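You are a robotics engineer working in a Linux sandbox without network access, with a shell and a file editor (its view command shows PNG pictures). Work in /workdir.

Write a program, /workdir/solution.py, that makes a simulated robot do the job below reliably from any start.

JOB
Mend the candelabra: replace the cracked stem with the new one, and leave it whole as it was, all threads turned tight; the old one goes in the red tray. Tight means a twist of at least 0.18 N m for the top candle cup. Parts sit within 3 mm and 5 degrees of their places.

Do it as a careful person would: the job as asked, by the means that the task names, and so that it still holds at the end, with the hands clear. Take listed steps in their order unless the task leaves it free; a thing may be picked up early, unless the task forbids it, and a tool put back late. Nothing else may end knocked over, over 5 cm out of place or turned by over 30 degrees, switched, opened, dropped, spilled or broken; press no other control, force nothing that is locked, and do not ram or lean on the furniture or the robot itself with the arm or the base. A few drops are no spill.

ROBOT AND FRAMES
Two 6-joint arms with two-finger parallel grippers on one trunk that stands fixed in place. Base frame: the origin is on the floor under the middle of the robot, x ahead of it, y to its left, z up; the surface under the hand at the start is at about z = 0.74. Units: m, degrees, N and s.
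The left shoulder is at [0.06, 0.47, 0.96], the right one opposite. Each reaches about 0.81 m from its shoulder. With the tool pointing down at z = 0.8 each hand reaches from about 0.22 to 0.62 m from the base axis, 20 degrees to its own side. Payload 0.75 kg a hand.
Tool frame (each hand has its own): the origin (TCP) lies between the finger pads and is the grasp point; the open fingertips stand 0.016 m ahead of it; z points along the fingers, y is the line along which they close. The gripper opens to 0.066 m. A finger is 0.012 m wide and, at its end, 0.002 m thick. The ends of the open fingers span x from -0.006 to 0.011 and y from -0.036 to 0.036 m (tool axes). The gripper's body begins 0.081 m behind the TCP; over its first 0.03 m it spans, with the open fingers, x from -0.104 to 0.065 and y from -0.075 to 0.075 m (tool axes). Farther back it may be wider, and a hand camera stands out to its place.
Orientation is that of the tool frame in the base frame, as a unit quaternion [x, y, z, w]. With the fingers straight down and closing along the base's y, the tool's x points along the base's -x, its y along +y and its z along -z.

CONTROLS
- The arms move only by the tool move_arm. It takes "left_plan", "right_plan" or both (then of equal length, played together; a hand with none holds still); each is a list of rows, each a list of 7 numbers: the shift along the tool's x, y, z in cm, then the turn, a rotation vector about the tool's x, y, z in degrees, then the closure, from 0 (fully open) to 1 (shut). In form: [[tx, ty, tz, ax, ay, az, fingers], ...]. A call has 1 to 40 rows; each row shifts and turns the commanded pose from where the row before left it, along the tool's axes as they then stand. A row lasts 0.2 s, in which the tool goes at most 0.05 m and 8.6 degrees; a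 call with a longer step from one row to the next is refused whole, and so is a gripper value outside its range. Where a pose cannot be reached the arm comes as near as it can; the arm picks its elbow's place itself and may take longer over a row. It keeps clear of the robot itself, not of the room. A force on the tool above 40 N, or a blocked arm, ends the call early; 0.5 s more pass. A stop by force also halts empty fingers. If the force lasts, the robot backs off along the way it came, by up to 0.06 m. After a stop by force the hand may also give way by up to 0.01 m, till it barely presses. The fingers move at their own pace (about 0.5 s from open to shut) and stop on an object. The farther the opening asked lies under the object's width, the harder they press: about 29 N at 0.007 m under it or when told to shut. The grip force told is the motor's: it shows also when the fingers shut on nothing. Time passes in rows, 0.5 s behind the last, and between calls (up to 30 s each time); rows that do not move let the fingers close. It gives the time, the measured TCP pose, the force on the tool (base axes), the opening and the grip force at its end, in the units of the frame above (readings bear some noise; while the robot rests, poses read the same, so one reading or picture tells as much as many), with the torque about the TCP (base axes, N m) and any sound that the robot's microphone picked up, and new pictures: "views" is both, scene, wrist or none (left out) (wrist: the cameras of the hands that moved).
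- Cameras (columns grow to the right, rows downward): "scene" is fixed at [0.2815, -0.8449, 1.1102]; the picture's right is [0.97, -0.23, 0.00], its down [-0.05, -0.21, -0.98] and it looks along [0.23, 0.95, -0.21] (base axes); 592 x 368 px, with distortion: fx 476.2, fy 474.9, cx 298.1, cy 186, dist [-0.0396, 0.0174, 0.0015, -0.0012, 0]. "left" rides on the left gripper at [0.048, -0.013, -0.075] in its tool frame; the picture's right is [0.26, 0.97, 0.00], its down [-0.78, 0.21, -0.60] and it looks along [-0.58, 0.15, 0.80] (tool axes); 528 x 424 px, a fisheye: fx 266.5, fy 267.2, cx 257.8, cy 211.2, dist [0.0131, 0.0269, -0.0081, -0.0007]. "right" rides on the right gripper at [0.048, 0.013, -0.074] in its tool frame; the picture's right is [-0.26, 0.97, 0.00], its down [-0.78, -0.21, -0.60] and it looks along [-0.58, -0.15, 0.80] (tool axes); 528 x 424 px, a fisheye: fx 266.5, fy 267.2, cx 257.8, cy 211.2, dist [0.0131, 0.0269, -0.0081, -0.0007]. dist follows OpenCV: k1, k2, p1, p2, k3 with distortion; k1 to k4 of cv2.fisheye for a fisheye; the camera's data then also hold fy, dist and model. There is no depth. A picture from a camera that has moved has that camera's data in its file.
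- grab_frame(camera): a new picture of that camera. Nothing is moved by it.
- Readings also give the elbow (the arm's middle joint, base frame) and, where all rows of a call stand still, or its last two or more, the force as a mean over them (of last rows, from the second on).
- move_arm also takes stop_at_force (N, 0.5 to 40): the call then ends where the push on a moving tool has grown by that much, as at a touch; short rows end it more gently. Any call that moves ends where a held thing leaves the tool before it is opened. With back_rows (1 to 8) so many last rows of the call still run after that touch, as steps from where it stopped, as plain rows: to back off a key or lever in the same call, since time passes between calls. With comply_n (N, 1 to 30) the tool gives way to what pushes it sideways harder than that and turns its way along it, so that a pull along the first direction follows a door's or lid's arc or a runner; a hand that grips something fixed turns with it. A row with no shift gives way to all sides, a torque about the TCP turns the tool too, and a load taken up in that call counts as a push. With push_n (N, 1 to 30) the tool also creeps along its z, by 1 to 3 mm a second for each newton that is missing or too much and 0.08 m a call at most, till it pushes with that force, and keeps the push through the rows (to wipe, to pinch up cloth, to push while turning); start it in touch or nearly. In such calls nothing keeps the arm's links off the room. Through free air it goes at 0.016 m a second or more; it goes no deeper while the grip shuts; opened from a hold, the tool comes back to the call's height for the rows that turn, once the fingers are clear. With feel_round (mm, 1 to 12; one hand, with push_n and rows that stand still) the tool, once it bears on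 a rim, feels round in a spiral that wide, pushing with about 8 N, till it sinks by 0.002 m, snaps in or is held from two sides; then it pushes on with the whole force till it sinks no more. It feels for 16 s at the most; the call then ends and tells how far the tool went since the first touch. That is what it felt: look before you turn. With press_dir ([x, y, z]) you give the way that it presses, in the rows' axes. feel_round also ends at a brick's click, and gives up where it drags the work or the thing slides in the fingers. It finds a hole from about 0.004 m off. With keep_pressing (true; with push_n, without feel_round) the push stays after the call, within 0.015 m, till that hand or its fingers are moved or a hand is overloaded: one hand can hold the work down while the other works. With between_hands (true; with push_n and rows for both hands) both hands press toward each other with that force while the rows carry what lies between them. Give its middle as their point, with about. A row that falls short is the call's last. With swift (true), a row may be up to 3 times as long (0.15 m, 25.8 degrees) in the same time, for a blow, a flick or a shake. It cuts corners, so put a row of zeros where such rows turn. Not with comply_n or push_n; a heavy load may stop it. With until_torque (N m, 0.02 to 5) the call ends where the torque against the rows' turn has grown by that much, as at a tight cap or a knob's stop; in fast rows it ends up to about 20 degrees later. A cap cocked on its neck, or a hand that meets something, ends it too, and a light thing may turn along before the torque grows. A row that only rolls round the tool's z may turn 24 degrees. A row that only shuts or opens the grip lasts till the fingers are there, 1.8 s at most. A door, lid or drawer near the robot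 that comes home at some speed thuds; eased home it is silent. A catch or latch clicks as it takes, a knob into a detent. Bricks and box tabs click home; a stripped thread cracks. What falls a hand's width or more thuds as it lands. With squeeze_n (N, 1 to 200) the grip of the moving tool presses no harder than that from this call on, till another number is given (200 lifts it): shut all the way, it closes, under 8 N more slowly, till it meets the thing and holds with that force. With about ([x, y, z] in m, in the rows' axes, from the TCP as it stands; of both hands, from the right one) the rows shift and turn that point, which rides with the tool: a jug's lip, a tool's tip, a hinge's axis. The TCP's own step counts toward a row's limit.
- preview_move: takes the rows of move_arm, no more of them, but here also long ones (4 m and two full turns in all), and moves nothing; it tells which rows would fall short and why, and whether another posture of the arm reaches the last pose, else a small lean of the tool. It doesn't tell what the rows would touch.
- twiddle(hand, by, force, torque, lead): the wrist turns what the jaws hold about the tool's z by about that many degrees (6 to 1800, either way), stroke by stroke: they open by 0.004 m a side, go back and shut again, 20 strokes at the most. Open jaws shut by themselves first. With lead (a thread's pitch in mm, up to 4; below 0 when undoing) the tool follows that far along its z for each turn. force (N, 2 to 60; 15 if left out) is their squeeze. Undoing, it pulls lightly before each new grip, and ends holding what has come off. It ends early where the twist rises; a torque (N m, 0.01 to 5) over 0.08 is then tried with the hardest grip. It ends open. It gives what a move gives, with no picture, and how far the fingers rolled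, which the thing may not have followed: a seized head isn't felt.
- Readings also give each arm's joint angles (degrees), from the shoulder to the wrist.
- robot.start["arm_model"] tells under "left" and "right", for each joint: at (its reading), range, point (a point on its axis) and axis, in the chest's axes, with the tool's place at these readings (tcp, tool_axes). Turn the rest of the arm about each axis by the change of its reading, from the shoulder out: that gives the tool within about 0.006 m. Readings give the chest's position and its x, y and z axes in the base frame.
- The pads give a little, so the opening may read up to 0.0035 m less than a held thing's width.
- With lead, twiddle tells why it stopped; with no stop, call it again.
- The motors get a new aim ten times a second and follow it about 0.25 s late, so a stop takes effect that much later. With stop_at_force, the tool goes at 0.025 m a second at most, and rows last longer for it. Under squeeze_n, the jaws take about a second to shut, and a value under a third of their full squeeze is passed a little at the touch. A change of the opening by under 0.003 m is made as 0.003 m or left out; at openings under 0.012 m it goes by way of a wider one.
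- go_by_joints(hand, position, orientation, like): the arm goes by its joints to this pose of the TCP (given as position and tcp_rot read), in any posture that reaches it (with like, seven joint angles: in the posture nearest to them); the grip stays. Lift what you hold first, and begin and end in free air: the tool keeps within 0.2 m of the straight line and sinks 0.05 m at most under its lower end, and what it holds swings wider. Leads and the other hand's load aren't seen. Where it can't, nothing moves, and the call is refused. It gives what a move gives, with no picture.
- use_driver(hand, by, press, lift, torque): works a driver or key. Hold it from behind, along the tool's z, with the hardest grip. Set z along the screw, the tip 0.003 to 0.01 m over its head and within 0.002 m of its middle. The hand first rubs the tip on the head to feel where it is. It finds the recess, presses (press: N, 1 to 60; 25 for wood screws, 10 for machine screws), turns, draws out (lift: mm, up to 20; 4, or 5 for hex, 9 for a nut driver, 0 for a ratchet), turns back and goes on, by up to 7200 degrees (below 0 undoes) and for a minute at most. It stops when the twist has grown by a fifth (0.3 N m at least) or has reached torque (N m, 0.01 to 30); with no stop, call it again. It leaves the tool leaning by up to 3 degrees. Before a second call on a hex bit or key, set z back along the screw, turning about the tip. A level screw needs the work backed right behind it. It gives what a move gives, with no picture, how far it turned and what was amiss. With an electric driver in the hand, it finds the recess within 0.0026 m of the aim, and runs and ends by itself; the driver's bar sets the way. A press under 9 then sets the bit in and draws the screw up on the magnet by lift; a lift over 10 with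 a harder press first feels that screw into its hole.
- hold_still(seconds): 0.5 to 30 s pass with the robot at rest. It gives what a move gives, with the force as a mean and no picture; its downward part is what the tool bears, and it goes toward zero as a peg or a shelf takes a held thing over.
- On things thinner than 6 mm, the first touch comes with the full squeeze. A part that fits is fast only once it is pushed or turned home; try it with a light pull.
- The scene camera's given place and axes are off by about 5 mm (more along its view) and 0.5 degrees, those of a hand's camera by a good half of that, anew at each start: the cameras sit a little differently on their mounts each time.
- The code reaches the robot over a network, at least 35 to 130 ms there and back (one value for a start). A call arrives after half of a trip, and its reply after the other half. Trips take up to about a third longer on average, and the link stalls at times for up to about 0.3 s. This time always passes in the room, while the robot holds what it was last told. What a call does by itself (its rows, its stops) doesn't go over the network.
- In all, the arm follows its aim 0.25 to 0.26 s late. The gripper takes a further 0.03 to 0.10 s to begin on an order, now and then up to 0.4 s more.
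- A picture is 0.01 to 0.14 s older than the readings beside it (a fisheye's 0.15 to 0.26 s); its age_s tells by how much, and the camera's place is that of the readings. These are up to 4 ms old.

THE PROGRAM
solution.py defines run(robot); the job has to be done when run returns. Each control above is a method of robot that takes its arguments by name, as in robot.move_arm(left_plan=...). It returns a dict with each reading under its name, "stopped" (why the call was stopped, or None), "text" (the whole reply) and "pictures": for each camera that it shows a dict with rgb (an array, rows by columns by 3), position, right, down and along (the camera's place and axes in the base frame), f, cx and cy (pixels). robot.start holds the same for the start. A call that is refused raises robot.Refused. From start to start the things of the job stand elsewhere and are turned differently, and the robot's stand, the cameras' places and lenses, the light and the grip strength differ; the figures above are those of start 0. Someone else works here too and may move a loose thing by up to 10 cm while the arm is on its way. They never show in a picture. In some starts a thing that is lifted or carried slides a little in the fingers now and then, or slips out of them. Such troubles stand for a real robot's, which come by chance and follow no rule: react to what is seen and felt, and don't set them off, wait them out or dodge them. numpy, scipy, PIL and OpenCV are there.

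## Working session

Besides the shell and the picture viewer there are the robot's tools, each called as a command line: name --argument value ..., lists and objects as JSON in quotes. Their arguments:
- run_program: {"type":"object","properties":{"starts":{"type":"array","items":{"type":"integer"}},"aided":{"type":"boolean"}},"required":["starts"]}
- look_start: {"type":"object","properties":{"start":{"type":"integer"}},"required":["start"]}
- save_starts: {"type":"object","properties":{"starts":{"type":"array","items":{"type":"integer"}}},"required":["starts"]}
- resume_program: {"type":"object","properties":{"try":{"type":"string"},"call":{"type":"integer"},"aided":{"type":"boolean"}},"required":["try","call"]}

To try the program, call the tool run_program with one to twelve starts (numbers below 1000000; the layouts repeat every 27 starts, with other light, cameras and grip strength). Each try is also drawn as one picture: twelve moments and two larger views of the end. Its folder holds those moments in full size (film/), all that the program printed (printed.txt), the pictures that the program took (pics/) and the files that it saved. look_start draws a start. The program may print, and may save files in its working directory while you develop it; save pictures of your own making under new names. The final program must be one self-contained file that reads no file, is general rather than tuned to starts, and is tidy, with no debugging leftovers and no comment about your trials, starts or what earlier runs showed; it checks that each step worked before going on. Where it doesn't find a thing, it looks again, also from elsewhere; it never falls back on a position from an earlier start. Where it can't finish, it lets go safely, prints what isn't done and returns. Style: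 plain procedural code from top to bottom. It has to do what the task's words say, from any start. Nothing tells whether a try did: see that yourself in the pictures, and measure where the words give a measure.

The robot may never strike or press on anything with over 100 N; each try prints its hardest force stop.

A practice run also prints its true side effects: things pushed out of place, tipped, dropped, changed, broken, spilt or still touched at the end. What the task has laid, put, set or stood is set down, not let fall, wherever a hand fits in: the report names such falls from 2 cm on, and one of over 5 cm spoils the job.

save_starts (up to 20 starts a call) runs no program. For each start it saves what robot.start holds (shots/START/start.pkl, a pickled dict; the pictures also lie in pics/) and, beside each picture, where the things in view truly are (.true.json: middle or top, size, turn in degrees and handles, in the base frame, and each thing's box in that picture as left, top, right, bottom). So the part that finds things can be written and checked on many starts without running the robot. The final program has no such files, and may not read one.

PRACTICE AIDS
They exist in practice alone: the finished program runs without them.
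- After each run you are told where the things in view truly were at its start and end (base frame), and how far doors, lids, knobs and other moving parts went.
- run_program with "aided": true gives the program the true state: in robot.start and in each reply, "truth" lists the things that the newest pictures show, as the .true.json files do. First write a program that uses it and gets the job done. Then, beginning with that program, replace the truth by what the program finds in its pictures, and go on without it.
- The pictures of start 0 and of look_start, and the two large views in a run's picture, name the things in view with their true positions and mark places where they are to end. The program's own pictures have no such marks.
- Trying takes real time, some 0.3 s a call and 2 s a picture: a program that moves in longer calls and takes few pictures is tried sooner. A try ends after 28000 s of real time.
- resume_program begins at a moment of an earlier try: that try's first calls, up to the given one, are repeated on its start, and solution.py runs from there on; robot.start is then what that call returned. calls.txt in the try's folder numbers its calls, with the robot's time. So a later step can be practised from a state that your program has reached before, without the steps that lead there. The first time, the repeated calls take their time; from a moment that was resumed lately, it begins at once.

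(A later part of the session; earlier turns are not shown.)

run_program --starts '[144,145,127,164,165,167,175,177,180,184]' --aided true

```text
start 144: the program ran to its end; ended at 1100 s after 594 calls; force stops 0; side effects: none; picture: runs/038_start144/film.png
truly, at the start (base frame, m): candelabra foot middle [0.493, 0.131, 0.833], turned -9.0 degrees; new stem middle [0.484, 0.275, 0.773], turned -109.0 degrees; brass collar middle [0.493, 0.131, 0.84], turned -9.0 degrees; brass arm piece middle [0.493, 0.131, 0.87], turned -9.0 degrees; white china ball middle [0.493, 0.131, 0.887], turned -9.0 degrees; brass drip pan middle [0.493, 0.131, 0.909], turned -9.0 degrees; top candle cup middle [0.493, 0.131, 0.933], turned -9.0 degrees; cracked stem middle [0.493, 0.131, 0.8], turned -9.0 degrees; scrap tray top [0.449, -0.097, 0.744], turned -85.0 degrees; red tray middle [0.449, -0.097, 0.754], turned -85.0 degrees; cedar block middle [0.295, -0.385, 0.779], turned -73.0 degrees; brush middle [0.37, -0.385, 0.784], turned -88.0 degrees; folded grey shorts middle [0.336, -0.382, 0.763], turned -89.0 degrees; folded black shorts middle [0.323, -0.392, 0.747], turned -91.0 degrees; cedar ring middle [0.335, 0.555, 0.79], turned -81.0 degrees
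truly, at the end (base frame, m): candelabra foot middle [0.493, 0.131, 0.833], turned -9.0 degrees; new stem middle [0.494, 0.13, 0.8], turned -12.0 degrees; brass collar middle [0.494, 0.131, 0.84], turned -4.0 degrees; brass arm piece middle [0.493, 0.13, 0.87], turned -9.0 degrees; white china ball middle [0.494, 0.13, 0.887], turned -16.0 degrees; brass drip pan middle [0.493, 0.131, 0.909], turned -9.0 degrees; top candle cup middle [0.493, 0.131, 0.933], turned -62.0 degrees; cracked stem middle [0.452, -0.096, 0.776], turned -28.0 degrees; scrap tray top [0.449, -0.097, 0.744], turned -85.0 degrees; brush middle [0.37, -0.385, 0.784], turned -88.0 degrees; folded grey shorts middle [0.336, -0.382, 0.763], turned -89.0 degrees; green t-shirt middle [0.57, -0.351, 0.776], its own corners (two of the hem, then the upper outer ends) [[0.491, -0.355, 0.745], [0.563, -0.347, 0.745], [0.619, -0.449, 0.745], [0.515, -0.274, 0.745]], the middle of its top edge [0.654, -0.374, 0.749], 21% lying open; folded black shorts middle [0.323, -0.392, 0.747], turned -91.0 degrees; white tray middle [0.567, -0.36, 0.765], turned -90.0 degrees; red tray middle [0.449, -0.097, 0.754], turned -85.0 degrees; cedar ring middle [0.335, 0.555, 0.79], turned -81.0 degrees
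Setback: the new stem slipped out.
The candle cup is tight: the wrist read 0.34 N m.
The candelabra is mended.
 real 1836 s cpu 139

start 145: the program ran to its end; ended at 927 s after 481 calls; force stops 0; side effects: none; picture: runs/038_start145/film.png
truly, at the start (base frame, m): candelabra foot middle [0.42, 0.086, 0.833], turned 59.0 degrees; new stem middle [0.552, 0.37, 0.773], turned -81.0 degrees; brass collar middle [0.42, 0.086, 0.84], turned 59.0 degrees; brass arm piece middle [0.42, 0.086, 0.87], turned 59.0 degrees; white china ball middle [0.42, 0.086, 0.887], turned 59.0 degrees; brass drip pan middle [0.42, 0.086, 0.909], turned 59.0 degrees; top candle cup middle [0.42, 0.086, 0.933], turned 59.0 degrees; cracked stem middle [0.42, 0.086, 0.8], turned 59.0 degrees; scrap tray top [0.565, -0.077, 0.744], turned -87.0 degrees; cedar block middle [0.345, -0.335, 0.779], turned -73.0 degrees; folded grey shorts middle [0.386, -0.332, 0.763], turned -89.0 degrees; brush middle [0.42, -0.335, 0.784], turned -88.0 degrees; folded black shorts middle [0.373, -0.342, 0.747], turned -91.0 degrees; red tray middle [0.565, -0.077, 0.754], turned -87.0 degrees
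truly, at the end (base frame, m): candelabra foot middle [0.416, 0.084, 0.833], turned 54.0 degrees; new stem middle [0.417, 0.083, 0.8], turned -149.0 degrees; brass collar middle [0.417, 0.083, 0.84], turned 54.0 degrees; brass arm piece middle [0.416, 0.083, 0.87], turned 54.0 degrees; white china ball middle [0.417, 0.083, 0.887], turned 53.0 degrees; brass drip pan middle [0.417, 0.083, 0.909], turned 53.0 degrees; top candle cup middle [0.416, 0.084, 0.933], turned -43.0 degrees; cracked stem middle [0.566, -0.075, 0.776], turned 29.0 degrees; scrap tray top [0.565, -0.076, 0.744], turned -87.0 degrees; brush middle [0.42, -0.335, 0.784], turned -88.0 degrees; cedar block middle [0.345, -0.335, 0.779], turned -73.0 degrees; folded grey shorts middle [0.386, -0.332, 0.763], turned -89.0 degrees; folded black shorts middle [0.373, -0.342, 0.747], turned -91.0 degrees; green t-shirt middle [0.62, -0.301, 0.776], its own corners (two of the hem, then the upper outer ends) [[0.541, -0.305, 0.745], [0.613, -0.297, 0.745], [0.669, -0.399, 0.745], [0.565, -0.224, 0.745]], the middle of its top edge [0.704, -0.324, 0.749], 21% lying open; white tray middle [0.617, -0.31, 0.765], turned -90.0 degrees; red tray middle [0.565, -0.076, 0.754], turned -87.0 degrees
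The candle cup is tight: the wrist read 0.36 N m.
The candelabra is mended.
 real 1557 s cpu 101

start 127: the program ran to its end; ended at 882 s after 474 calls; force stops 0; side effects: none; picture: runs/038_start127/film.png
truly, at the start (base frame, m): candelabra foot middle [0.482, 0.105, 0.833], turned 12.0 degrees; new stem middle [0.512, 0.32, 0.773], turned -77.0 degrees; brass collar middle [0.482, 0.105, 0.84], turned 12.0 degrees; brass arm piece middle [0.482, 0.105, 0.87], turned 12.0 degrees; white china ball middle [0.482, 0.105, 0.887], turned 12.0 degrees; brass drip pan middle [0.482, 0.105, 0.909], turned 12.0 degrees; top candle cup middle [0.482, 0.105, 0.933], turned 12.0 degrees; cracked stem middle [0.482, 0.105, 0.8], turned 12.0 degrees; scrap tray top [0.456, -0.059, 0.744], turned -89.0 degrees; red tray middle [0.456, -0.059, 0.754], turned -89.0 degrees; cedar block middle [0.295, -0.335, 0.779], turned -73.0 degrees; brush middle [0.37, -0.335, 0.784], turned -88.0 degrees; folded grey shorts middle [0.336, -0.332, 0.763], turned -89.0 degrees; folded black shorts middle [0.323, -0.342, 0.747], turned -91.0 degrees
truly, at the end (base frame, m): candelabra foot middle [0.484, 0.103, 0.833], turned 14.0 degrees; new stem middle [0.484, 0.102, 0.8], turned -105.0 degrees; brass collar middle [0.484, 0.103, 0.84], turned 15.0 degrees; brass arm piece middle [0.484, 0.103, 0.87], turned 14.0 degrees; white china ball middle [0.483, 0.103, 0.887], turned 16.0 degrees; brass drip pan middle [0.483, 0.103, 0.909], turned 20.0 degrees; top candle cup middle [0.484, 0.103, 0.933], turned -143.0 degrees; cracked stem middle [0.459, -0.057, 0.776], turned -16.0 degrees; scrap tray top [0.456, -0.059, 0.744], turned -89.0 degrees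; brush middle [0.37, -0.335, 0.784], turned -88.0 degrees; folded grey shorts middle [0.336, -0.332, 0.763], turned -89.0 degrees; green t-shirt middle [0.57, -0.301, 0.776], its own corners (two of the hem, then the upper outer ends) [[0.491, -0.305, 0.745], [0.563, -0.297, 0.745], [0.619, -0.399, 0.745], [0.515, -0.224, 0.745]], the middle of its top edge [0.654, -0.324, 0.749], 21% lying open; folded black shorts middle [0.323, -0.342, 0.747], turned -91.0 degrees; white tray middle [0.567, -0.31, 0.765], turned -90.0 degrees; red tray middle [0.456, -0.059, 0.754], turned -89.0 degrees; cedar ring middle [0.335, 0.605, 0.79], turned -81.0 degrees
The candle cup is tight: the wrist read 0.36 N m.
The candelabra is mended.
 real 1586 s cpu 101

start 164: the program ran to its end; ended at 932 s after 515 calls; force stops 0; side effects: none; picture: runs/038_start164/film.png
truly, at the start (base frame, m): candelabra foot middle [0.449, 0.038, 0.833], turned -14.0 degrees; new stem middle [0.484, 0.286, 0.773], turned -74.0 degrees; brass collar middle [0.449, 0.038, 0.84], turned -14.0 degrees; brass arm piece middle [0.449, 0.038, 0.87], turned -14.0 degrees; white china ball middle [0.449, 0.038, 0.887], turned -14.0 degrees; brass drip pan middle [0.449, 0.038, 0.909], turned -14.0 degrees; top candle cup middle [0.449, 0.038, 0.933], turned -14.0 degrees; cracked stem middle [0.449, 0.038, 0.8], turned -14.0 degrees; scrap tray top [0.521, -0.114, 0.744], turned -91.0 degrees; red tray middle [0.521, -0.114, 0.754], turned -91.0 degrees; cedar block middle [0.295, -0.385, 0.779], turned -73.0 degrees; brush middle [0.37, -0.385, 0.784], turned -88.0 degrees; folded grey shorts middle [0.336, -0.382, 0.763], turned -89.0 degrees; folded black shorts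 middle [0.323, -0.392, 0.747], turned -91.0 degrees
truly, at the end (base frame, m): candelabra foot middle [0.451, 0.037, 0.833], turned -15.0 degrees; new stem middle [0.452, 0.036, 0.8], turned -94.0 degrees; brass collar middle [0.452, 0.036, 0.84], turned -14.0 degrees; brass arm piece middle [0.452, 0.036, 0.87], turned -15.0 degrees; white china ball middle [0.452, 0.036, 0.887], turned -15.0 degrees; brass drip pan middle [0.452, 0.036, 0.909], turned -13.0 degrees; top candle cup middle [0.451, 0.037, 0.933], turned -151.0 degrees; cracked stem middle [0.522, -0.114, 0.776], turned -42.0 degrees; scrap tray top [0.521, -0.114, 0.744], turned -91.0 degrees; brush middle [0.37, -0.385, 0.784], turned -88.0 degrees; cedar block middle [0.295, -0.385, 0.779], turned -73.0 degrees; folded grey shorts middle [0.336, -0.382, 0.763], turned -89.0 degrees; green t-shirt middle [0.57, -0.351, 0.776], its own corners (two of the hem, then the upper outer ends) [[0.491, -0.355, 0.745], [0.563, -0.347, 0.745], [0.619, -0.449, 0.745], [0.515, -0.274, 0.745]], the middle of its top edge [0.654, -0.374, 0.749], 21% lying open; folded black shorts middle [0.323, -0.392, 0.747], turned -91.0 degrees; white tray middle [0.567, -0.36, 0.765], turned -90.0 degrees; red tray middle [0.521, -0.114, 0.754], turned -91.0 degrees
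The candle cup is tight: the wrist read 0.38 N m.
The candelabra is mended.
 real 1612 s cpu 105

start 165: the program ran to its end; ended at 1026 s after 534 calls; force stops 0; side effects: none; picture: runs/038_start165/film.png
truly, at the start (base frame, m): candelabra foot middle [0.462, 0.057, 0.833], turned -29.0 degrees; new stem middle [0.461, 0.222, 0.773], turned -60.0 degrees; brass collar middle [0.462, 0.057, 0.84], turned -29.0 degrees; brass arm piece middle [0.462, 0.057, 0.87], turned -29.0 degrees; white china ball middle [0.462, 0.057, 0.887], turned -29.0 degrees; brass drip pan middle [0.462, 0.057, 0.909], turned -29.0 degrees; top candle cup middle [0.462, 0.057, 0.933], turned -29.0 degrees; cracked stem middle [0.462, 0.057, 0.8], turned -29.0 degrees; scrap tray top [0.424, -0.161, 0.744], turned -103.0 degrees; red tray middle [0.424, -0.161, 0.754], turned -103.0 degrees
truly, at the end (base frame, m): candelabra foot middle [0.459, 0.056, 0.833], turned -34.0 degrees; new stem middle [0.459, 0.056, 0.8], turned -83.0 degrees; brass collar middle [0.459, 0.056, 0.84], turned -36.0 degrees; brass arm piece middle [0.459, 0.056, 0.87], turned -34.0 degrees; white china ball middle [0.459, 0.056, 0.887], turned -38.0 degrees; brass drip pan middle [0.458, 0.056, 0.909], turned -34.0 degrees; top candle cup middle [0.459, 0.056, 0.933], turned 70.0 degrees; cracked stem middle [0.429, -0.159, 0.776], turned -59.0 degrees; scrap tray top [0.424, -0.16, 0.744], turned -103.0 degrees; brush middle [0.37, -0.435, 0.784], turned -88.0 degrees; red tray middle [0.424, -0.16, 0.754], turned -103.0 degrees; folded grey shorts middle [0.336, -0.432, 0.763], turned -89.0 degrees; green t-shirt middle [0.57, -0.401, 0.776], its own corners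 (two of the hem, then the upper outer ends) [[0.491, -0.405, 0.745], [0.563, -0.397, 0.745], [0.619, -0.499, 0.745], [0.515, -0.324, 0.745]], the middle of its top edge [0.654, -0.424, 0.749], 21% lying open; folded black shorts middle [0.323, -0.442, 0.747], turned -91.0 degrees; white tray middle [0.567, -0.41, 0.765], turned -90.0 degrees; cedar ring middle [0.335, 0.505, 0.79], turned -81.0 degrees
Setback: the arm piece slipped out.
The candle cup is tight: the wrist read 0.35 N m.
The candelabra is mended.
 real 1776 s cpu 149

start 167: the program ran to its end; ended at 985 s after 534 calls; force stops 0; side effects: none; picture: runs/038_start167/film.png
truly, at the start (base frame, m): candelabra foot middle [0.529, 0.154, 0.833], turned -19.0 degrees; new stem middle [0.548, 0.278, 0.773], turned -89.0 degrees; brass collar middle [0.529, 0.154, 0.84], turned -19.0 degrees; brass arm piece middle [0.529, 0.154, 0.87], turned -19.0 degrees; white china ball middle [0.529, 0.154, 0.887], turned -19.0 degrees; brass drip pan middle [0.529, 0.154, 0.909], turned -19.0 degrees; top candle cup middle [0.529, 0.154, 0.933], turned -19.0 degrees; cracked stem middle [0.529, 0.154, 0.8], turned -19.0 degrees; scrap tray top [0.515, -0.11, 0.744], turned -109.0 degrees; red tray middle [0.515, -0.11, 0.754], turned -109.0 degrees; cedar block middle [0.345, -0.385, 0.779], turned -73.0 degrees; folded grey shorts middle [0.386, -0.382, 0.763], turned -89.0 degrees; brush middle [0.42, -0.385, 0.784], turned -88.0 degrees
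truly, at the end (base frame, m): candelabra foot middle [0.515, 0.152, 0.833], turned -38.0 degrees; new stem middle [0.515, 0.152, 0.8], turned -128.0 degrees; brass collar middle [0.516, 0.152, 0.84], turned -38.0 degrees; brass arm piece middle [0.516, 0.152, 0.87], turned -39.0 degrees; white china ball middle [0.516, 0.152, 0.887], turned -39.0 degrees; brass drip pan middle [0.516, 0.152, 0.909], turned -38.0 degrees; top candle cup middle [0.515, 0.152, 0.933], turned 93.0 degrees; cracked stem middle [0.517, -0.113, 0.776], turned -59.0 degrees; scrap tray top [0.515, -0.11, 0.744], turned -109.0 degrees; brush middle [0.42, -0.385, 0.784], turned -88.0 degrees; cedar block middle [0.345, -0.385, 0.779], turned -73.0 degrees; folded grey shorts middle [0.386, -0.382, 0.763], turned -89.0 degrees; folded black shorts middle [0.373, -0.392, 0.747], turned -91.0 degrees; green t-shirt middle [0.62, -0.351, 0.776], its own corners (two of the hem, then the upper outer ends) [[0.541, -0.355, 0.745], [0.613, -0.347, 0.745], [0.669, -0.449, 0.745], [0.565, -0.274, 0.745]], the middle of its top edge [0.704, -0.374, 0.749], 21% lying open; red tray middle [0.515, -0.11, 0.754], turned -109.0 degrees; white tray middle [0.617, -0.36, 0.765], turned -90.0 degrees
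The candle cup is tight: the wrist read 0.42 N m.
The candelabra is mended.
 real 1720 s cpu 103

start 175: the program ran to its end; ended at 892 s after 502 calls; force stops 0; side effects: none; picture: runs/038_start175/film.png
truly, at the start (base frame, m): candelabra foot middle [0.378, -0.008, 0.833], turned -71.0 degrees; new stem middle [0.482, 0.282, 0.773], turned -86.0 degrees; brass collar middle [0.378, -0.008, 0.84], turned -71.0 degrees; brass arm piece middle [0.378, -0.008, 0.87], turned -71.0 degrees; white china ball middle [0.378, -0.008, 0.887], turned -71.0 degrees; brass drip pan middle [0.378, -0.008, 0.909], turned -71.0 degrees; top candle cup middle [0.378, -0.008, 0.933], turned -71.0 degrees; cracked stem middle [0.378, -0.008, 0.8], turned -71.0 degrees; scrap tray top [0.478, -0.161, 0.744], turned -89.0 degrees; red tray middle [0.478, -0.161, 0.754], turned -89.0 degrees
truly, at the end (base frame, m): candelabra foot middle [0.381, -0.009, 0.833], turned -77.0 degrees; new stem middle [0.381, -0.01, 0.8], turned -166.0 degrees; brass collar middle [0.381, -0.01, 0.84], turned -77.0 degrees; brass arm piece middle [0.38, -0.009, 0.87], turned -76.0 degrees; white china ball middle [0.381, -0.01, 0.887], turned -77.0 degrees; brass drip pan middle [0.381, -0.01, 0.909], turned -77.0 degrees; top candle cup middle [0.381, -0.009, 0.933], turned 124.0 degrees; cracked stem middle [0.478, -0.158, 0.776], turned -86.0 degrees; scrap tray top [0.478, -0.161, 0.744], turned -89.0 degrees; brush middle [0.37, -0.435, 0.784], turned -88.0 degrees; red tray middle [0.478, -0.161, 0.754], turned -89.0 degrees; folded grey shorts middle [0.336, -0.432, 0.763], turned -89.0 degrees; green t-shirt middle [0.57, -0.401, 0.776], its own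 corners (two of the hem, then the upper outer ends) [[0.491, -0.405, 0.745], [0.563, -0.397, 0.745], [0.619, -0.499, 0.745], [0.515, -0.324, 0.745]], the middle of its top edge [0.654, -0.424, 0.749], 21% lying open; folded black shorts middle [0.323, -0.442, 0.747], turned -91.0 degrees; cedar ring middle [0.335, 0.505, 0.79], turned -81.0 degrees; white tray middle [0.567, -0.41, 0.765], turned -90.0 degrees
The candle cup is tight: the wrist read 0.33 N m.
The candelabra is mended.
 real 1600 s cpu 94

start 177: the program ran to its end; ended at 908 s after 491 calls; force stops 0; side effects: none; picture: runs/038_start177/film.png
truly, at the start (base frame, m): candelabra foot middle [0.446, 0.057, 0.833], turned -50.0 degrees; new stem middle [0.473, 0.295, 0.773], turned -109.0 degrees; brass collar middle [0.446, 0.057, 0.84], turned -50.0 degrees; brass arm piece middle [0.446, 0.057, 0.87], turned -50.0 degrees; white china ball middle [0.446, 0.057, 0.887], turned -50.0 degrees; brass drip pan middle [0.446, 0.057, 0.909], turned -50.0 degrees; top candle cup middle [0.446, 0.057, 0.933], turned -50.0 degrees; cracked stem middle [0.446, 0.057, 0.8], turned -50.0 degrees; scrap tray top [0.517, -0.123, 0.744], turned -81.0 degrees; red tray middle [0.517, -0.123, 0.754], turned -81.0 degrees; cedar block middle [0.295, -0.385, 0.779], turned -73.0 degrees
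truly, at the end (base frame, m): candelabra foot middle [0.447, 0.059, 0.833], turned -50.0 degrees; new stem middle [0.447, 0.058, 0.8], turned -144.0 degrees; brass collar middle [0.446, 0.058, 0.84], turned -50.0 degrees; brass arm piece middle [0.447, 0.058, 0.87], turned -49.0 degrees; white china ball middle [0.447, 0.058, 0.887], turned -49.0 degrees; brass drip pan middle [0.447, 0.058, 0.909], turned -51.0 degrees; top candle cup middle [0.447, 0.059, 0.933], turned 172.0 degrees; cracked stem middle [0.521, -0.12, 0.776], turned -80.0 degrees; scrap tray top [0.517, -0.123, 0.744], turned -81.0 degrees; brush middle [0.37, -0.385, 0.784], turned -88.0 degrees; cedar block middle [0.295, -0.385, 0.779], turned -73.0 degrees; folded grey shorts middle [0.336, -0.382, 0.763], turned -89.0 degrees; green t-shirt middle [0.57, -0.351, 0.776], its own corners (two of the hem, then the upper outer ends) [[0.491, -0.355, 0.745], [0.563, -0.347, 0.745], [0.619, -0.449, 0.745], [0.515, -0.274, 0.745]], the middle of its top edge [0.654, -0.374, 0.749], 21% lying open; folded black shorts middle [0.323, -0.392, 0.747], turned -91.0 degrees; white tray middle [0.567, -0.36, 0.765], turned -90.0 degrees; red tray middle [0.517, -0.123, 0.754], turned -81.0 degrees
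The candle cup is tight: the wrist read 0.36 N m.
The candelabra is mended.
 real 1572 s cpu 100

start 180: the program ran to its end; ended at 980 s after 521 calls; force stops 0; side effects: none; picture: runs/038_start180/film.png
truly, at the start (base frame, m): candelabra foot middle [0.458, 0.089, 0.833], turned 4.0 degrees; new stem middle [0.447, 0.295, 0.773], turned -61.0 degrees; brass collar middle [0.458, 0.089, 0.84], turned 4.0 degrees; brass arm piece middle [0.458, 0.089, 0.87], turned 4.0 degrees; white china ball middle [0.458, 0.089, 0.887], turned 4.0 degrees; brass drip pan middle [0.458, 0.089, 0.909], turned 4.0 degrees; top candle cup middle [0.458, 0.089, 0.933], turned 4.0 degrees; cracked stem middle [0.458, 0.089, 0.8], turned 4.0 degrees; scrap tray top [0.43, -0.106, 0.744], turned -116.0 degrees; red tray middle [0.43, -0.106, 0.754], turned -116.0 degrees; cedar block middle [0.295, -0.385, 0.779], turned -73.0 degrees; brush middle [0.37, -0.385, 0.784], turned -88.0 degrees; folded grey shorts middle [0.336, -0.382, 0.763], turned -89.0 degrees; folded black shorts middle [0.323, -0.392, 0.747], turned -91.0 degrees; cedar ring middle [0.335, 0.555, 0.79], turned -81.0 degrees
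truly, at the end (base frame, m): candelabra foot middle [0.453, 0.086, 0.833], turned -4.0 degrees; new stem middle [0.453, 0.085, 0.8], turned -96.0 degrees; brass collar middle [0.453, 0.085, 0.84], turned -6.0 degrees; brass arm piece middle [0.454, 0.086, 0.87], turned -4.0 degrees; white china ball middle [0.453, 0.085, 0.887], turned -5.0 degrees; brass drip pan middle [0.453, 0.086, 0.909], turned -3.0 degrees; top candle cup middle [0.453, 0.086, 0.933], turned 118.0 degrees; cracked stem middle [0.431, -0.105, 0.776], turned -29.0 degrees; scrap tray top [0.43, -0.106, 0.744], turned -116.0 degrees; brush middle [0.37, -0.385, 0.784], turned -88.0 degrees; folded grey shorts middle [0.336, -0.382, 0.763], turned -89.0 degrees; green t-shirt middle [0.57, -0.351, 0.776], its own corners (two of the hem, then the upper outer ends) [[0.491, -0.355, 0.745], [0.563, -0.347, 0.745], [0.619, -0.449, 0.745], [0.515, -0.274, 0.745]], the middle of its top edge [0.654, -0.374, 0.749], 21% lying open; folded black shorts middle [0.323, -0.392, 0.747], turned -91.0 degrees; white tray middle [0.567, -0.36, 0.765], turned -90.0 degrees; red tray middle [0.43, -0.106, 0.754], turned -116.0 degrees; cedar ring middle [0.335, 0.555, 0.79], turned -81.0 degrees
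Setback: the new stem is not where it was.
The candle cup is tight: the wrist read 0.36 N m.
The candelabra is mended.
 real 1672 s cpu 114

start 184: the program ran to its end; ended at 1018 s after 557 calls; force stops 0; side effects: none; picture: runs/038_start184/film.png
truly, at the start (base frame, m): candelabra foot middle [0.477, 0.088, 0.833], turned 10.0 degrees; new stem middle [0.458, 0.296, 0.773], turned -106.0 degrees; brass collar middle [0.477, 0.088, 0.84], turned 10.0 degrees; brass arm piece middle [0.477, 0.088, 0.87], turned 10.0 degrees; white china ball middle [0.477, 0.088, 0.887], turned 10.0 degrees; brass drip pan middle [0.477, 0.088, 0.909], turned 10.0 degrees; top candle cup middle [0.477, 0.088, 0.933], turned 10.0 degrees; cracked stem middle [0.477, 0.088, 0.8], turned 10.0 degrees; scrap tray top [0.464, -0.114, 0.744], turned -62.0 degrees; red tray middle [0.464, -0.114, 0.754], turned -62.0 degrees; cedar block middle [0.295, -0.385, 0.779], turned -73.0 degrees; brush middle [0.37, -0.385, 0.784], turned -88.0 degrees; folded grey shorts middle [0.336, -0.382, 0.763], turned -89.0 degrees
truly, at the end (base frame, m): candelabra foot middle [0.485, 0.091, 0.833], turned 4.0 degrees; new stem middle [0.485, 0.09, 0.8], turned -139.0 degrees; brass collar middle [0.485, 0.09, 0.84], turned 4.0 degrees; brass arm piece middle [0.485, 0.09, 0.87], turned 4.0 degrees; white china ball middle [0.485, 0.09, 0.887], turned 4.0 degrees; brass drip pan middle [0.485, 0.09, 0.909], turned 4.0 degrees; top candle cup middle [0.485, 0.091, 0.933], turned 67.0 degrees; cracked stem middle [0.469, -0.113, 0.776], turned -20.0 degrees; scrap tray top [0.464, -0.114, 0.744], turned -62.0 degrees; brush middle [0.37, -0.385, 0.784],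 turned -88.0 degrees; folded grey shorts middle [0.336, -0.382, 0.763], turned -89.0 degrees; cedar block middle [0.295, -0.385, 0.779], turned -73.0 degrees; green t-shirt middle [0.57, -0.351, 0.776], its own corners (two of the hem, then the upper outer ends) [[0.491, -0.355, 0.745], [0.563, -0.347, 0.745], [0.619, -0.449, 0.745], [0.515, -0.274, 0.745]], the middle of its top edge [0.654, -0.374, 0.749], 21% lying open; folded black shorts middle [0.323, -0.392, 0.747], turned -91.0 degrees; white tray middle [0.567, -0.36, 0.765], turned -90.0 degrees; red tray middle [0.464, -0.114, 0.754], turned -62.0 degrees
Setback: the candle cup slipped out.
The candle cup is tight: the wrist read 0.37 N m.
The candelabra is mended.
 real 1734 s cpu 114
```

```bash
cd /workdir && ls && wc -l src/*.py && python3 dev/walk.py 038 2>&1 | tail -30
```

```text
__pycache__
dev
pics
runs
shots
solution.py
src
start0
  338 src/a_arm.py
  390 src/b_vision.py
  485 src/c_survey.py
  467 src/d_handle.py
  150 src/e_job.py
 1830 total
038_start127  r 556 n 7 tcp-cup [-1.4  0.4] sd [0.3 0.3] look(-157)-look(0) [ 2.4 -0.2] walk [ 0.1 -0.2]
038_start144  r 552 n 7 tcp-cup [-1.1  0.6] sd [0.6 0.3] look(-157)-look(0) [2.5 0. ] walk [-0.7 -0.1]
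038_start145  r 523 n 7 tcp-cup [-1.3  0.3] sd [0.4 0.1] look(-157)-look(0) [2.7 0.2] walk [ 0.1 -0.4]
038_start164  r 582 n 7 tcp-cup [-2.6  0.6] sd [0.4 0.4] look(-157)-look(0) [ 3.1 -0.3] walk [-0.2 -0.6]
038_start165  r 574 n 7 tcp-cup [-2.2  0.3] sd [0.3 0.6] look(-157)-look(0) [ 3.  -0.4] walk [-2.7 -2.8]
038_start167  r 562 n 8 tcp-cup [-2.7  0.6] sd [0.8 0.2] look(-157)-look(0) [ 3.3 -0. ] walk [-8.7 -7.6]
038_start175  r 577 n 7 tcp-cup [-2.4  0.6] sd [0.6 0.4] look(-157)-look(0) [ 2.7 -0. ] walk [ 0.1 -0.6]
038_start177  r 572 n 7 tcp-cup [-2.2  0.1] sd [0.6 0.4] look(-157)-look(0) [ 3.  -0.2] walk [-0.4 -0.7]
038_start180  r 557 n 7 tcp-cup [-1.   0.3] sd [0.4 0.2] look(-157)-look(0) [ 2.9 -0.3] walk [0.4 0.1]
038_start184  r 570 n 8 tcp-cup [-1.5  0.6] sd [2.  0.2] look(-157)-look(0) [ 3.1 -0.1] walk [2.6 3.2]
```

```bash
cd /workdir && cat dev/s.sh && cat dev/o.sh && ls runs | tail -12 && dev/s.sh 038_start184 | tail -50
```

```text
#!/bin/bash
# s.sh run : compact summary
/workdir/dev/o.sh $1 ${2:-0} 9999 'OFFSET|STEP|!!|Setb|COMES|WRENCH|MISSING|TRUTH foot|Stopp' | sed -E 's/; .*//; s/ call [0-9]+//; s/ own .*//; s/OFFSET [a-z ]*/O/; s/ [0-9]+s\]/]/; s/TRUTH //; s/ 833 / /; s/stopped in row [0-9]+ \(left hand\)://' | awk '/STEP/{printf "\n"} {printf "%s ", $0}'; echo
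#!/bin/bash
# o.sh run from [to] [grep]
awk -v a=$2 -v b=${3:-99999} '{n=substr($1,2)+0} /^\[/{ok=(n>=a && n<=b)} ok' /workdir/runs/$1*/out.txt | sed 's/  */ /g; s/\[ /[/g' | grep -E "${4:-.}" | cut -c1-${W:-200}
037_start157
037_start161
038_start127
038_start144
038_start145
038_start164
038_start165
038_start167
038_start175
038_start177
038_start180
038_start184

[2] STEP 0 prepare ['new stem'] 
[27] STEP 1 loosen ['candle cup'] [54] WRENCH [0.01 0.06 0.1 0.1 0.08 0.07 0.1 0.1 0.11 0.1 0.06 0.06 0.04 0.06 0.08] [56] foot 476 89 y10 t0 [84] foot 477 89 y11 t0 
[89] STEP 2 put_aside ['candle cup'] [107] COMES False [110] foot 478 89 y12 t0 [115] COMES True 
[123] STEP 3 put_aside ['drip pan'] 
[141] STEP 4 put_aside ['ball'] 
[158] STEP 5 put_aside ['arm piece'] 
[183] STEP 6 put_aside ['collar'] 
[198] STEP 7 discard ['cracked stem'] 
[237] STEP 8 mount ['new stem'] [268] O[-2.3 1.2 -4.7] across 2.5 [275] O[-2.3 -3.7 9.8] across -0.6 
[282] STEP 9 mount ['collar'] [294] O[-2.4 -3.6 -4.6] across -0.5 [299] O[2.9 2.8 6.1] across -0.4 
[306] STEP 10 mount ['arm piece'] [319] O[1.4 3. -3.1] across 0.8 [324] O[0.6 1.2 8.6] across 0.3 [331] foot 479 89 y12 t0 [343] foot 478 89 y12 t0 
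[346] STEP 11 mount ['ball'] [361] O[-2.3 -0.8 -1.7] across 1.2 [364] O[-0.5 -1.3 9.4] across -0.5 [371] foot 479 89 y12 t0 
[371] STEP 12 mount ['drip pan'] [385] O[-1.6 -0.2 -6.3] across 1.1 [390] O[-4.8 -7.3 6.1] across -1.0 
[410] STEP 13 mount ['candle cup'] [423] O[-2.8 -2.9 -9.9] across 0.2 [428] O[0.8 0.1 2.3] across -0.6 [430] !! None ["right hand out of reach, approached as far as the arm can: row 2 (row 2: the arm can't take that pose from this posture [435] COMES False 
[437] STEP 14 tighten ['candle cup'] [439] foot 480 90 y12 t0 [455] foot 481 91 y12 t0 [463] foot 486 91 y6 t0 [468] !!  the held thing left the tool Setback: the candle cup slipped out. [509] foot 485 91 y5 t0 [529] !!  the torque grew by the amount asked [549] WRENCH [0.07 0.14 0.14 0.17 0.21 0.24 0.27 0.31 0.37] 
[549] STEP 15 inspect ['candle cup'] [552] foot 485 91 y4 t0 
```

```bash
cd /workdir && W=170 dev/o.sh 038_start184 437 552 | head -70
```

```text
[437 810s] mv l 4 [483.4 98.8 999.1] err [2.3 0.1 4. ] q [-12. 88. 60.] F [-0.4 0.6 1.6] gap 44.9
[437 810s] STEP 14 call 437 tighten ['candle cup']
[438 814s] mv l 10 [472.5 89.4 1002.2] err [1.3 -1.3 0.5] q [3. 92. -0.] F [0.8 0.4 -0.4] gap 66.0
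[439 814s] TRUTH foot 480 90 833 y12 t0; new 481 89 800 y-131 t0; collar 481 90 840 y12 t0; piece 481 90 870 y12 t0; ball 481 90 887 y13 t0; pan 480 90 909 y13 t0; cup 48
[439 814s] fit#299 l brass1 [480.8 85.6 903.1] tilt [0.2 0.1] yaw 13 sc 0.63 sup 0.51 n 75
[439 814s] fit#300 l brass1 [477.9 86.7 906.3] tilt [-0. -0.2] yaw 13 sc 0.71 sup 0.75 n 79
[439 814s] fit#301 l brass3 [478.8 87.1 923.9] tilt [-1. 0.2] yaw -69 sc 0.73 sup 0.81 n 111
[440 815s] mv l 2 [476.6 89.8 988.6] err [1.1 -0.3 0.9] q [3. 90. -0.] F [-2.6 3.1 -2.2] gap 66.0
[441 818s] mv l 5 [480.4 83.5 952.3] err [1.3 -3.3 -0.7] q [3. 90. -0.] F [-1.3 1. -1.8] gap 66.0
[442 818s] fit#302 l brass1 [478.5 86.7 904.8] tilt [0.2 0.4] yaw 13 sc 0.75 sup 0.78 n 105
[442 818s] fit#303 l brass3 [479.4 86.9 922.9] tilt [-1.4 0.2] yaw -69 sc 0.73 sup 0.81 n 162
[443 819s] mv l 1 [481.8 83.4 954.1] err [2. -3.4 3.1] q [3. 90. -0.] F [-3.4 2.8 -1.9] gap 66.0
[444 820s] mv l 1 [483.1 83.7 956.2] err [3.3 -3. 5.1] q [3. 90. -0.] F [3. -3.7 1.1] gap 66.0
[445 822s] mv l 1 [481.8 84.8 957.4] err [2. -1.9 6.3] q [3. 90. -0.] F [-4.8 5.1 -1. ] gap 66.0
[446 824s] roll -157.49 lag -0.37 [482.6 84.6 958. ] F [-1.3 0.6 -0.3] Tr 0.03 gap 66.0
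[447 824s] fit#304 l brass1 [479.3 86.1 904. ] tilt [-0.3 0.1] yaw 12 sc 0.85 sup 0.84 n 95
[447 824s] fit#305 l brass3 [481. 84.9 924.3] tilt [0.6 -0.7] yaw -70 sc 0.80 sup 0.88 n 165
[448 825s] mv l 1 [482.3 84.8 951.1] err [2.8 -1.7 -1.1] q [3. 90. -158.] F [5. -3.9 2.3] gap 66.0
[449 826s] mv l 1 [481.4 85.7 951.9] err [1.6 -1.1 -0.2] q [3. 90. -158.] F [4.3 -3.9 1.3] gap 66.0
[450 828s] mv l 1 [480.7 86.4 952.2] err [1. -0.3 0. ] q [3. 90. -158.] F [0.7 -1.3 -1. ] gap 66.0
[451 832s] gap l 0 -> 29.1 [480.5 84.7 954. ]
[452 835s] roll 156.67 lag 0.47 [481.1 86.6 953.7] F [-2.3 2.1 0.5] Tr 0.05 gap 28.9
[453 836s] gap l 44.5 -> 44.9 [481.3 86.3 953.8]
[454 840s] roll -157.4 lag -0.46 [481.3 85.2 955.4] F [-2.2 2.6 -1.2] Tr -0.03 gap 44.9
[455 840s] TRUTH foot 481 91 833 y12 t0; new 481 90 800 y-132 t0; collar 482 90 840 y12 t0; piece 482 90 870 y12 t0; ball 481 90 887 y12 t0; pan 480 90 909 y12 t0; cup 48
[455 840s] fit#306 l brass1 [479.3 87. 904.5] tilt [-0.2 0.1] yaw 11 sc 0.72 sup 0.61 n 85
[455 840s] fit#307 l brass1 [478.6 87.2 902.7] tilt [-0.2 0. ] yaw 10 sc 0.75 sup 0.71 n 89
[455 840s] fit#308 l brass3 [480.6 85.7 923.1] tilt [0.8 -0.7] yaw -22 sc 0.77 sup 0.82 n 168
[456 841s] mv l 1 [480.6 86.5 954.2] err [0.9 -1.2 3.3] q [3. 90. -158.] F [-5.3 4.4 -2. ] gap 44.9
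[457 842s] mv l 1 [481.2 86.1 955. ] err [1.6 -1.5 4. ] q [3. 91. -158.] F [-0.9 1.7 -0.2] gap 44.9
[458 844s] mv l 1 [482.2 85.1 951.5] err [2.7 -2.5 0.6] q [3. 92. -158.] F [-2.2 3.2 -1.9] gap 44.9
[459 846s] gap l 0 -> 29.1 [481.7 84.3 952. ]
[460 850s] roll 156.66 lag 0.48 [486.3 88.1 950.2] F [0. 1.7 -0.4] Tr 0.04 gap 28.7
[461 851s] gap l 44.5 -> 44.9 [482.7 86.1 951.6]
[462 855s] roll -157.3 lag -0.56 [482.5 85.9 947.5] F [5.5 -6.4 0.7] Tr -0.02 gap 44.9
[463 855s] TRUTH foot 486 91 833 y6 t0; new 486 91 800 y-138 t0; collar 486 91 840 y6 t0; piece 486 91 870 y6 t0; ball 486 91 887 y6 t0; pan 486 91 909 y6 t0; cup 486 91 
[463 855s] fit#309 l brass1 [485.7 86.4 903.1] tilt [-0.1 -0.2] yaw 9 sc 0.70 sup 0.71 n 92
[463 855s] fit#310 l brass1 [479.4 87.9 900.9] tilt [-0. -0.] yaw 11 sc 0.27 sup 0.26 n 77
[463 855s] fit#311 l brass3 [485.6 86.8 920. ] tilt [0.8 -1. ] yaw 23 sc 0.80 sup 0.87 n 178
[464 856s] mv l 1 [487.3 86.4 951.9] err [2.9 -1.9 4.1] q [3. 91. -158.] F [1.1 -1.5 0.7] gap 44.9
[465 858s] mv l 1 [487. 86.5 952.2] err [2.3 -2.1 4.2] q [3. 91. -158.] F [1.4 -1. 2.1] gap 44.9
[466 859s] mv l 1 [487.5 85.6 957.5] err [2.9 -2.9 9.6] q [3. 92. -158.] F [-5. 6.1 -1.9] gap 44.9
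[467 861s] gap l 0 -> 28.9 [486.7 83.3 953.9]
[468 864s] !! stopped in row 5 (left hand): the held thing left the tool; the commanded pose is now the measured one ['stopped in row 5 (left hand): the held thing left t
[469 865s] ANCHOR l go_by_joints moved [-0.16 -0.03 0.08 -0.21 -0.04 -0.03]
Setback: the candle cup slipped out.
[470 866s] gap r 66.0 -> 66.0 [413.9 -282.3 1060.5]
[471 867s] mv r 1 [414. -282.3 1060.6] err [0.8 0.1 0.6] q [-2. 60. 3.] F [0.1 -0.7 -0.2] gap 66.0
[472 868s] gap l 66.0 -> 66.0 [478.9 78.5 955.6]
[473 870s] mv l 2 [478.9 77.9 996. ] err [-0. -0.5 -4. ] q [2. 87. -55.] F [4.8 -5.6 1.3] gap 66.0
[474 873s] mv l 12 [420.4 436.9 1041.7] err [1.7 -1.5 1.7] q [3. 44. -1.] F [1.3 -0.8 0.7] gap 66.0
[475 876s] mv l 8 [259.6 288.7 1081.6] err [-1. -0.4 1.6] q [3. 84. -1.] F [0.7 -0.4 0.7] gap 66.0
[476 876s] TRUTH new 486 91 801 y-138 t0; cup 486 91 938 y81 t0
[477 878s] mv l 5 [228.8 152.1 1060.9] err [-0.2 0.1 0.9] q [3. 70. -0.] F [-0.5 0.6 0.1] gap 66.0
[479 880s] mv l 8 [437.8 335. 1059.5] err [2. 2. -0.5] q [3. 78. -0.] F [-0.4 0.4 -0.9] gap 66.0
[481 882s] mv l 5 [417.9 438.7 1038.9] err [-0.8 0.2 -1.1] q [3. 44. 0.] F [0.9 0.1 0.6] gap 66.0
[483 885s] mv l 7 [313.4 243.2 1020. ] err [0.8 0.9 0. ] q [3. 32. -0.] F [0.9 -0.1 0. ] gap 66.0
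[485 888s] mv r 8 [239. -70.2 1058.9] err [0. -2. -1.1] q [-2. 76. 3.] F [0.5 -0.3 0.2] gap 66.0
[487 890s] mv r 8 [344.3 -107.1 1019.9] err [1.1 0.7 -0.1] q [-2. 25. 3.] F [0.2 1.1 -0.9] gap 66.0
[489 893s] mv r 6 [414.3 -282.4 1060. ] err [1.1 0. -0. ] q [-2. 61. 3.] F [-0.4 -0.6 -0.2] gap 66.0
[490 893s] fit#312 l brass23 [484.9 89.3 738.3] tilt [0.1 -0.3] yaw -0 sc 0.57 sup 0.66 n 335
[490 893s] fit#313 l brass23 [484.4 89.5 738.9] tilt [0.2 -0.4] yaw -0 sc 0.59 sup 0.72 n 336
[490 893s] fit#314 r brass23 [483.3 88.5 738.9] tilt [0.3 0.1] yaw -1 sc 0.63 sup 0.70 n 322
[490 893s] fit#315 r brass23 [483.4 88.7 738.7] tilt [0.3 0. ] yaw -1 sc 0.63 sup 0.70 n 319
[490 893s] fit#316 l brass23 [483.4 90.7 739.4] tilt [0.1 -0.5] yaw -2 sc 0.60 sup 0.69 n 268
[490 893s] fit#317 l brass23 [484.6 89.7 737.8] tilt [0.1 -0.6] yaw -7 sc 0.73 sup 0.86 n 260
[491 897s] mv l 9 [357.8 200.6 933.9] err [0.1 -2.3 3.9] q [2. -30. 1.] F [-0.1 -0.5 -0.1] gap 66.0
[493 901s] mv l 12 [418.8 151.8 997.2] err [1.6 2.3 -2.8] q [3. 48. -0.] F [-0.1 0.3 -0.8] gap 66.0
[494 901s] fit#318 r red1 [461.5 -115.4 737.3] tilt [0. 0.1] yaw 27 sc 0.91 sup 0.96 n 103
[494 901s] fit#319 r red1 [460.9 -115.9 736.9] tilt [0. -0.] yaw 27 sc 0.92 sup 0.95 n 87
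```

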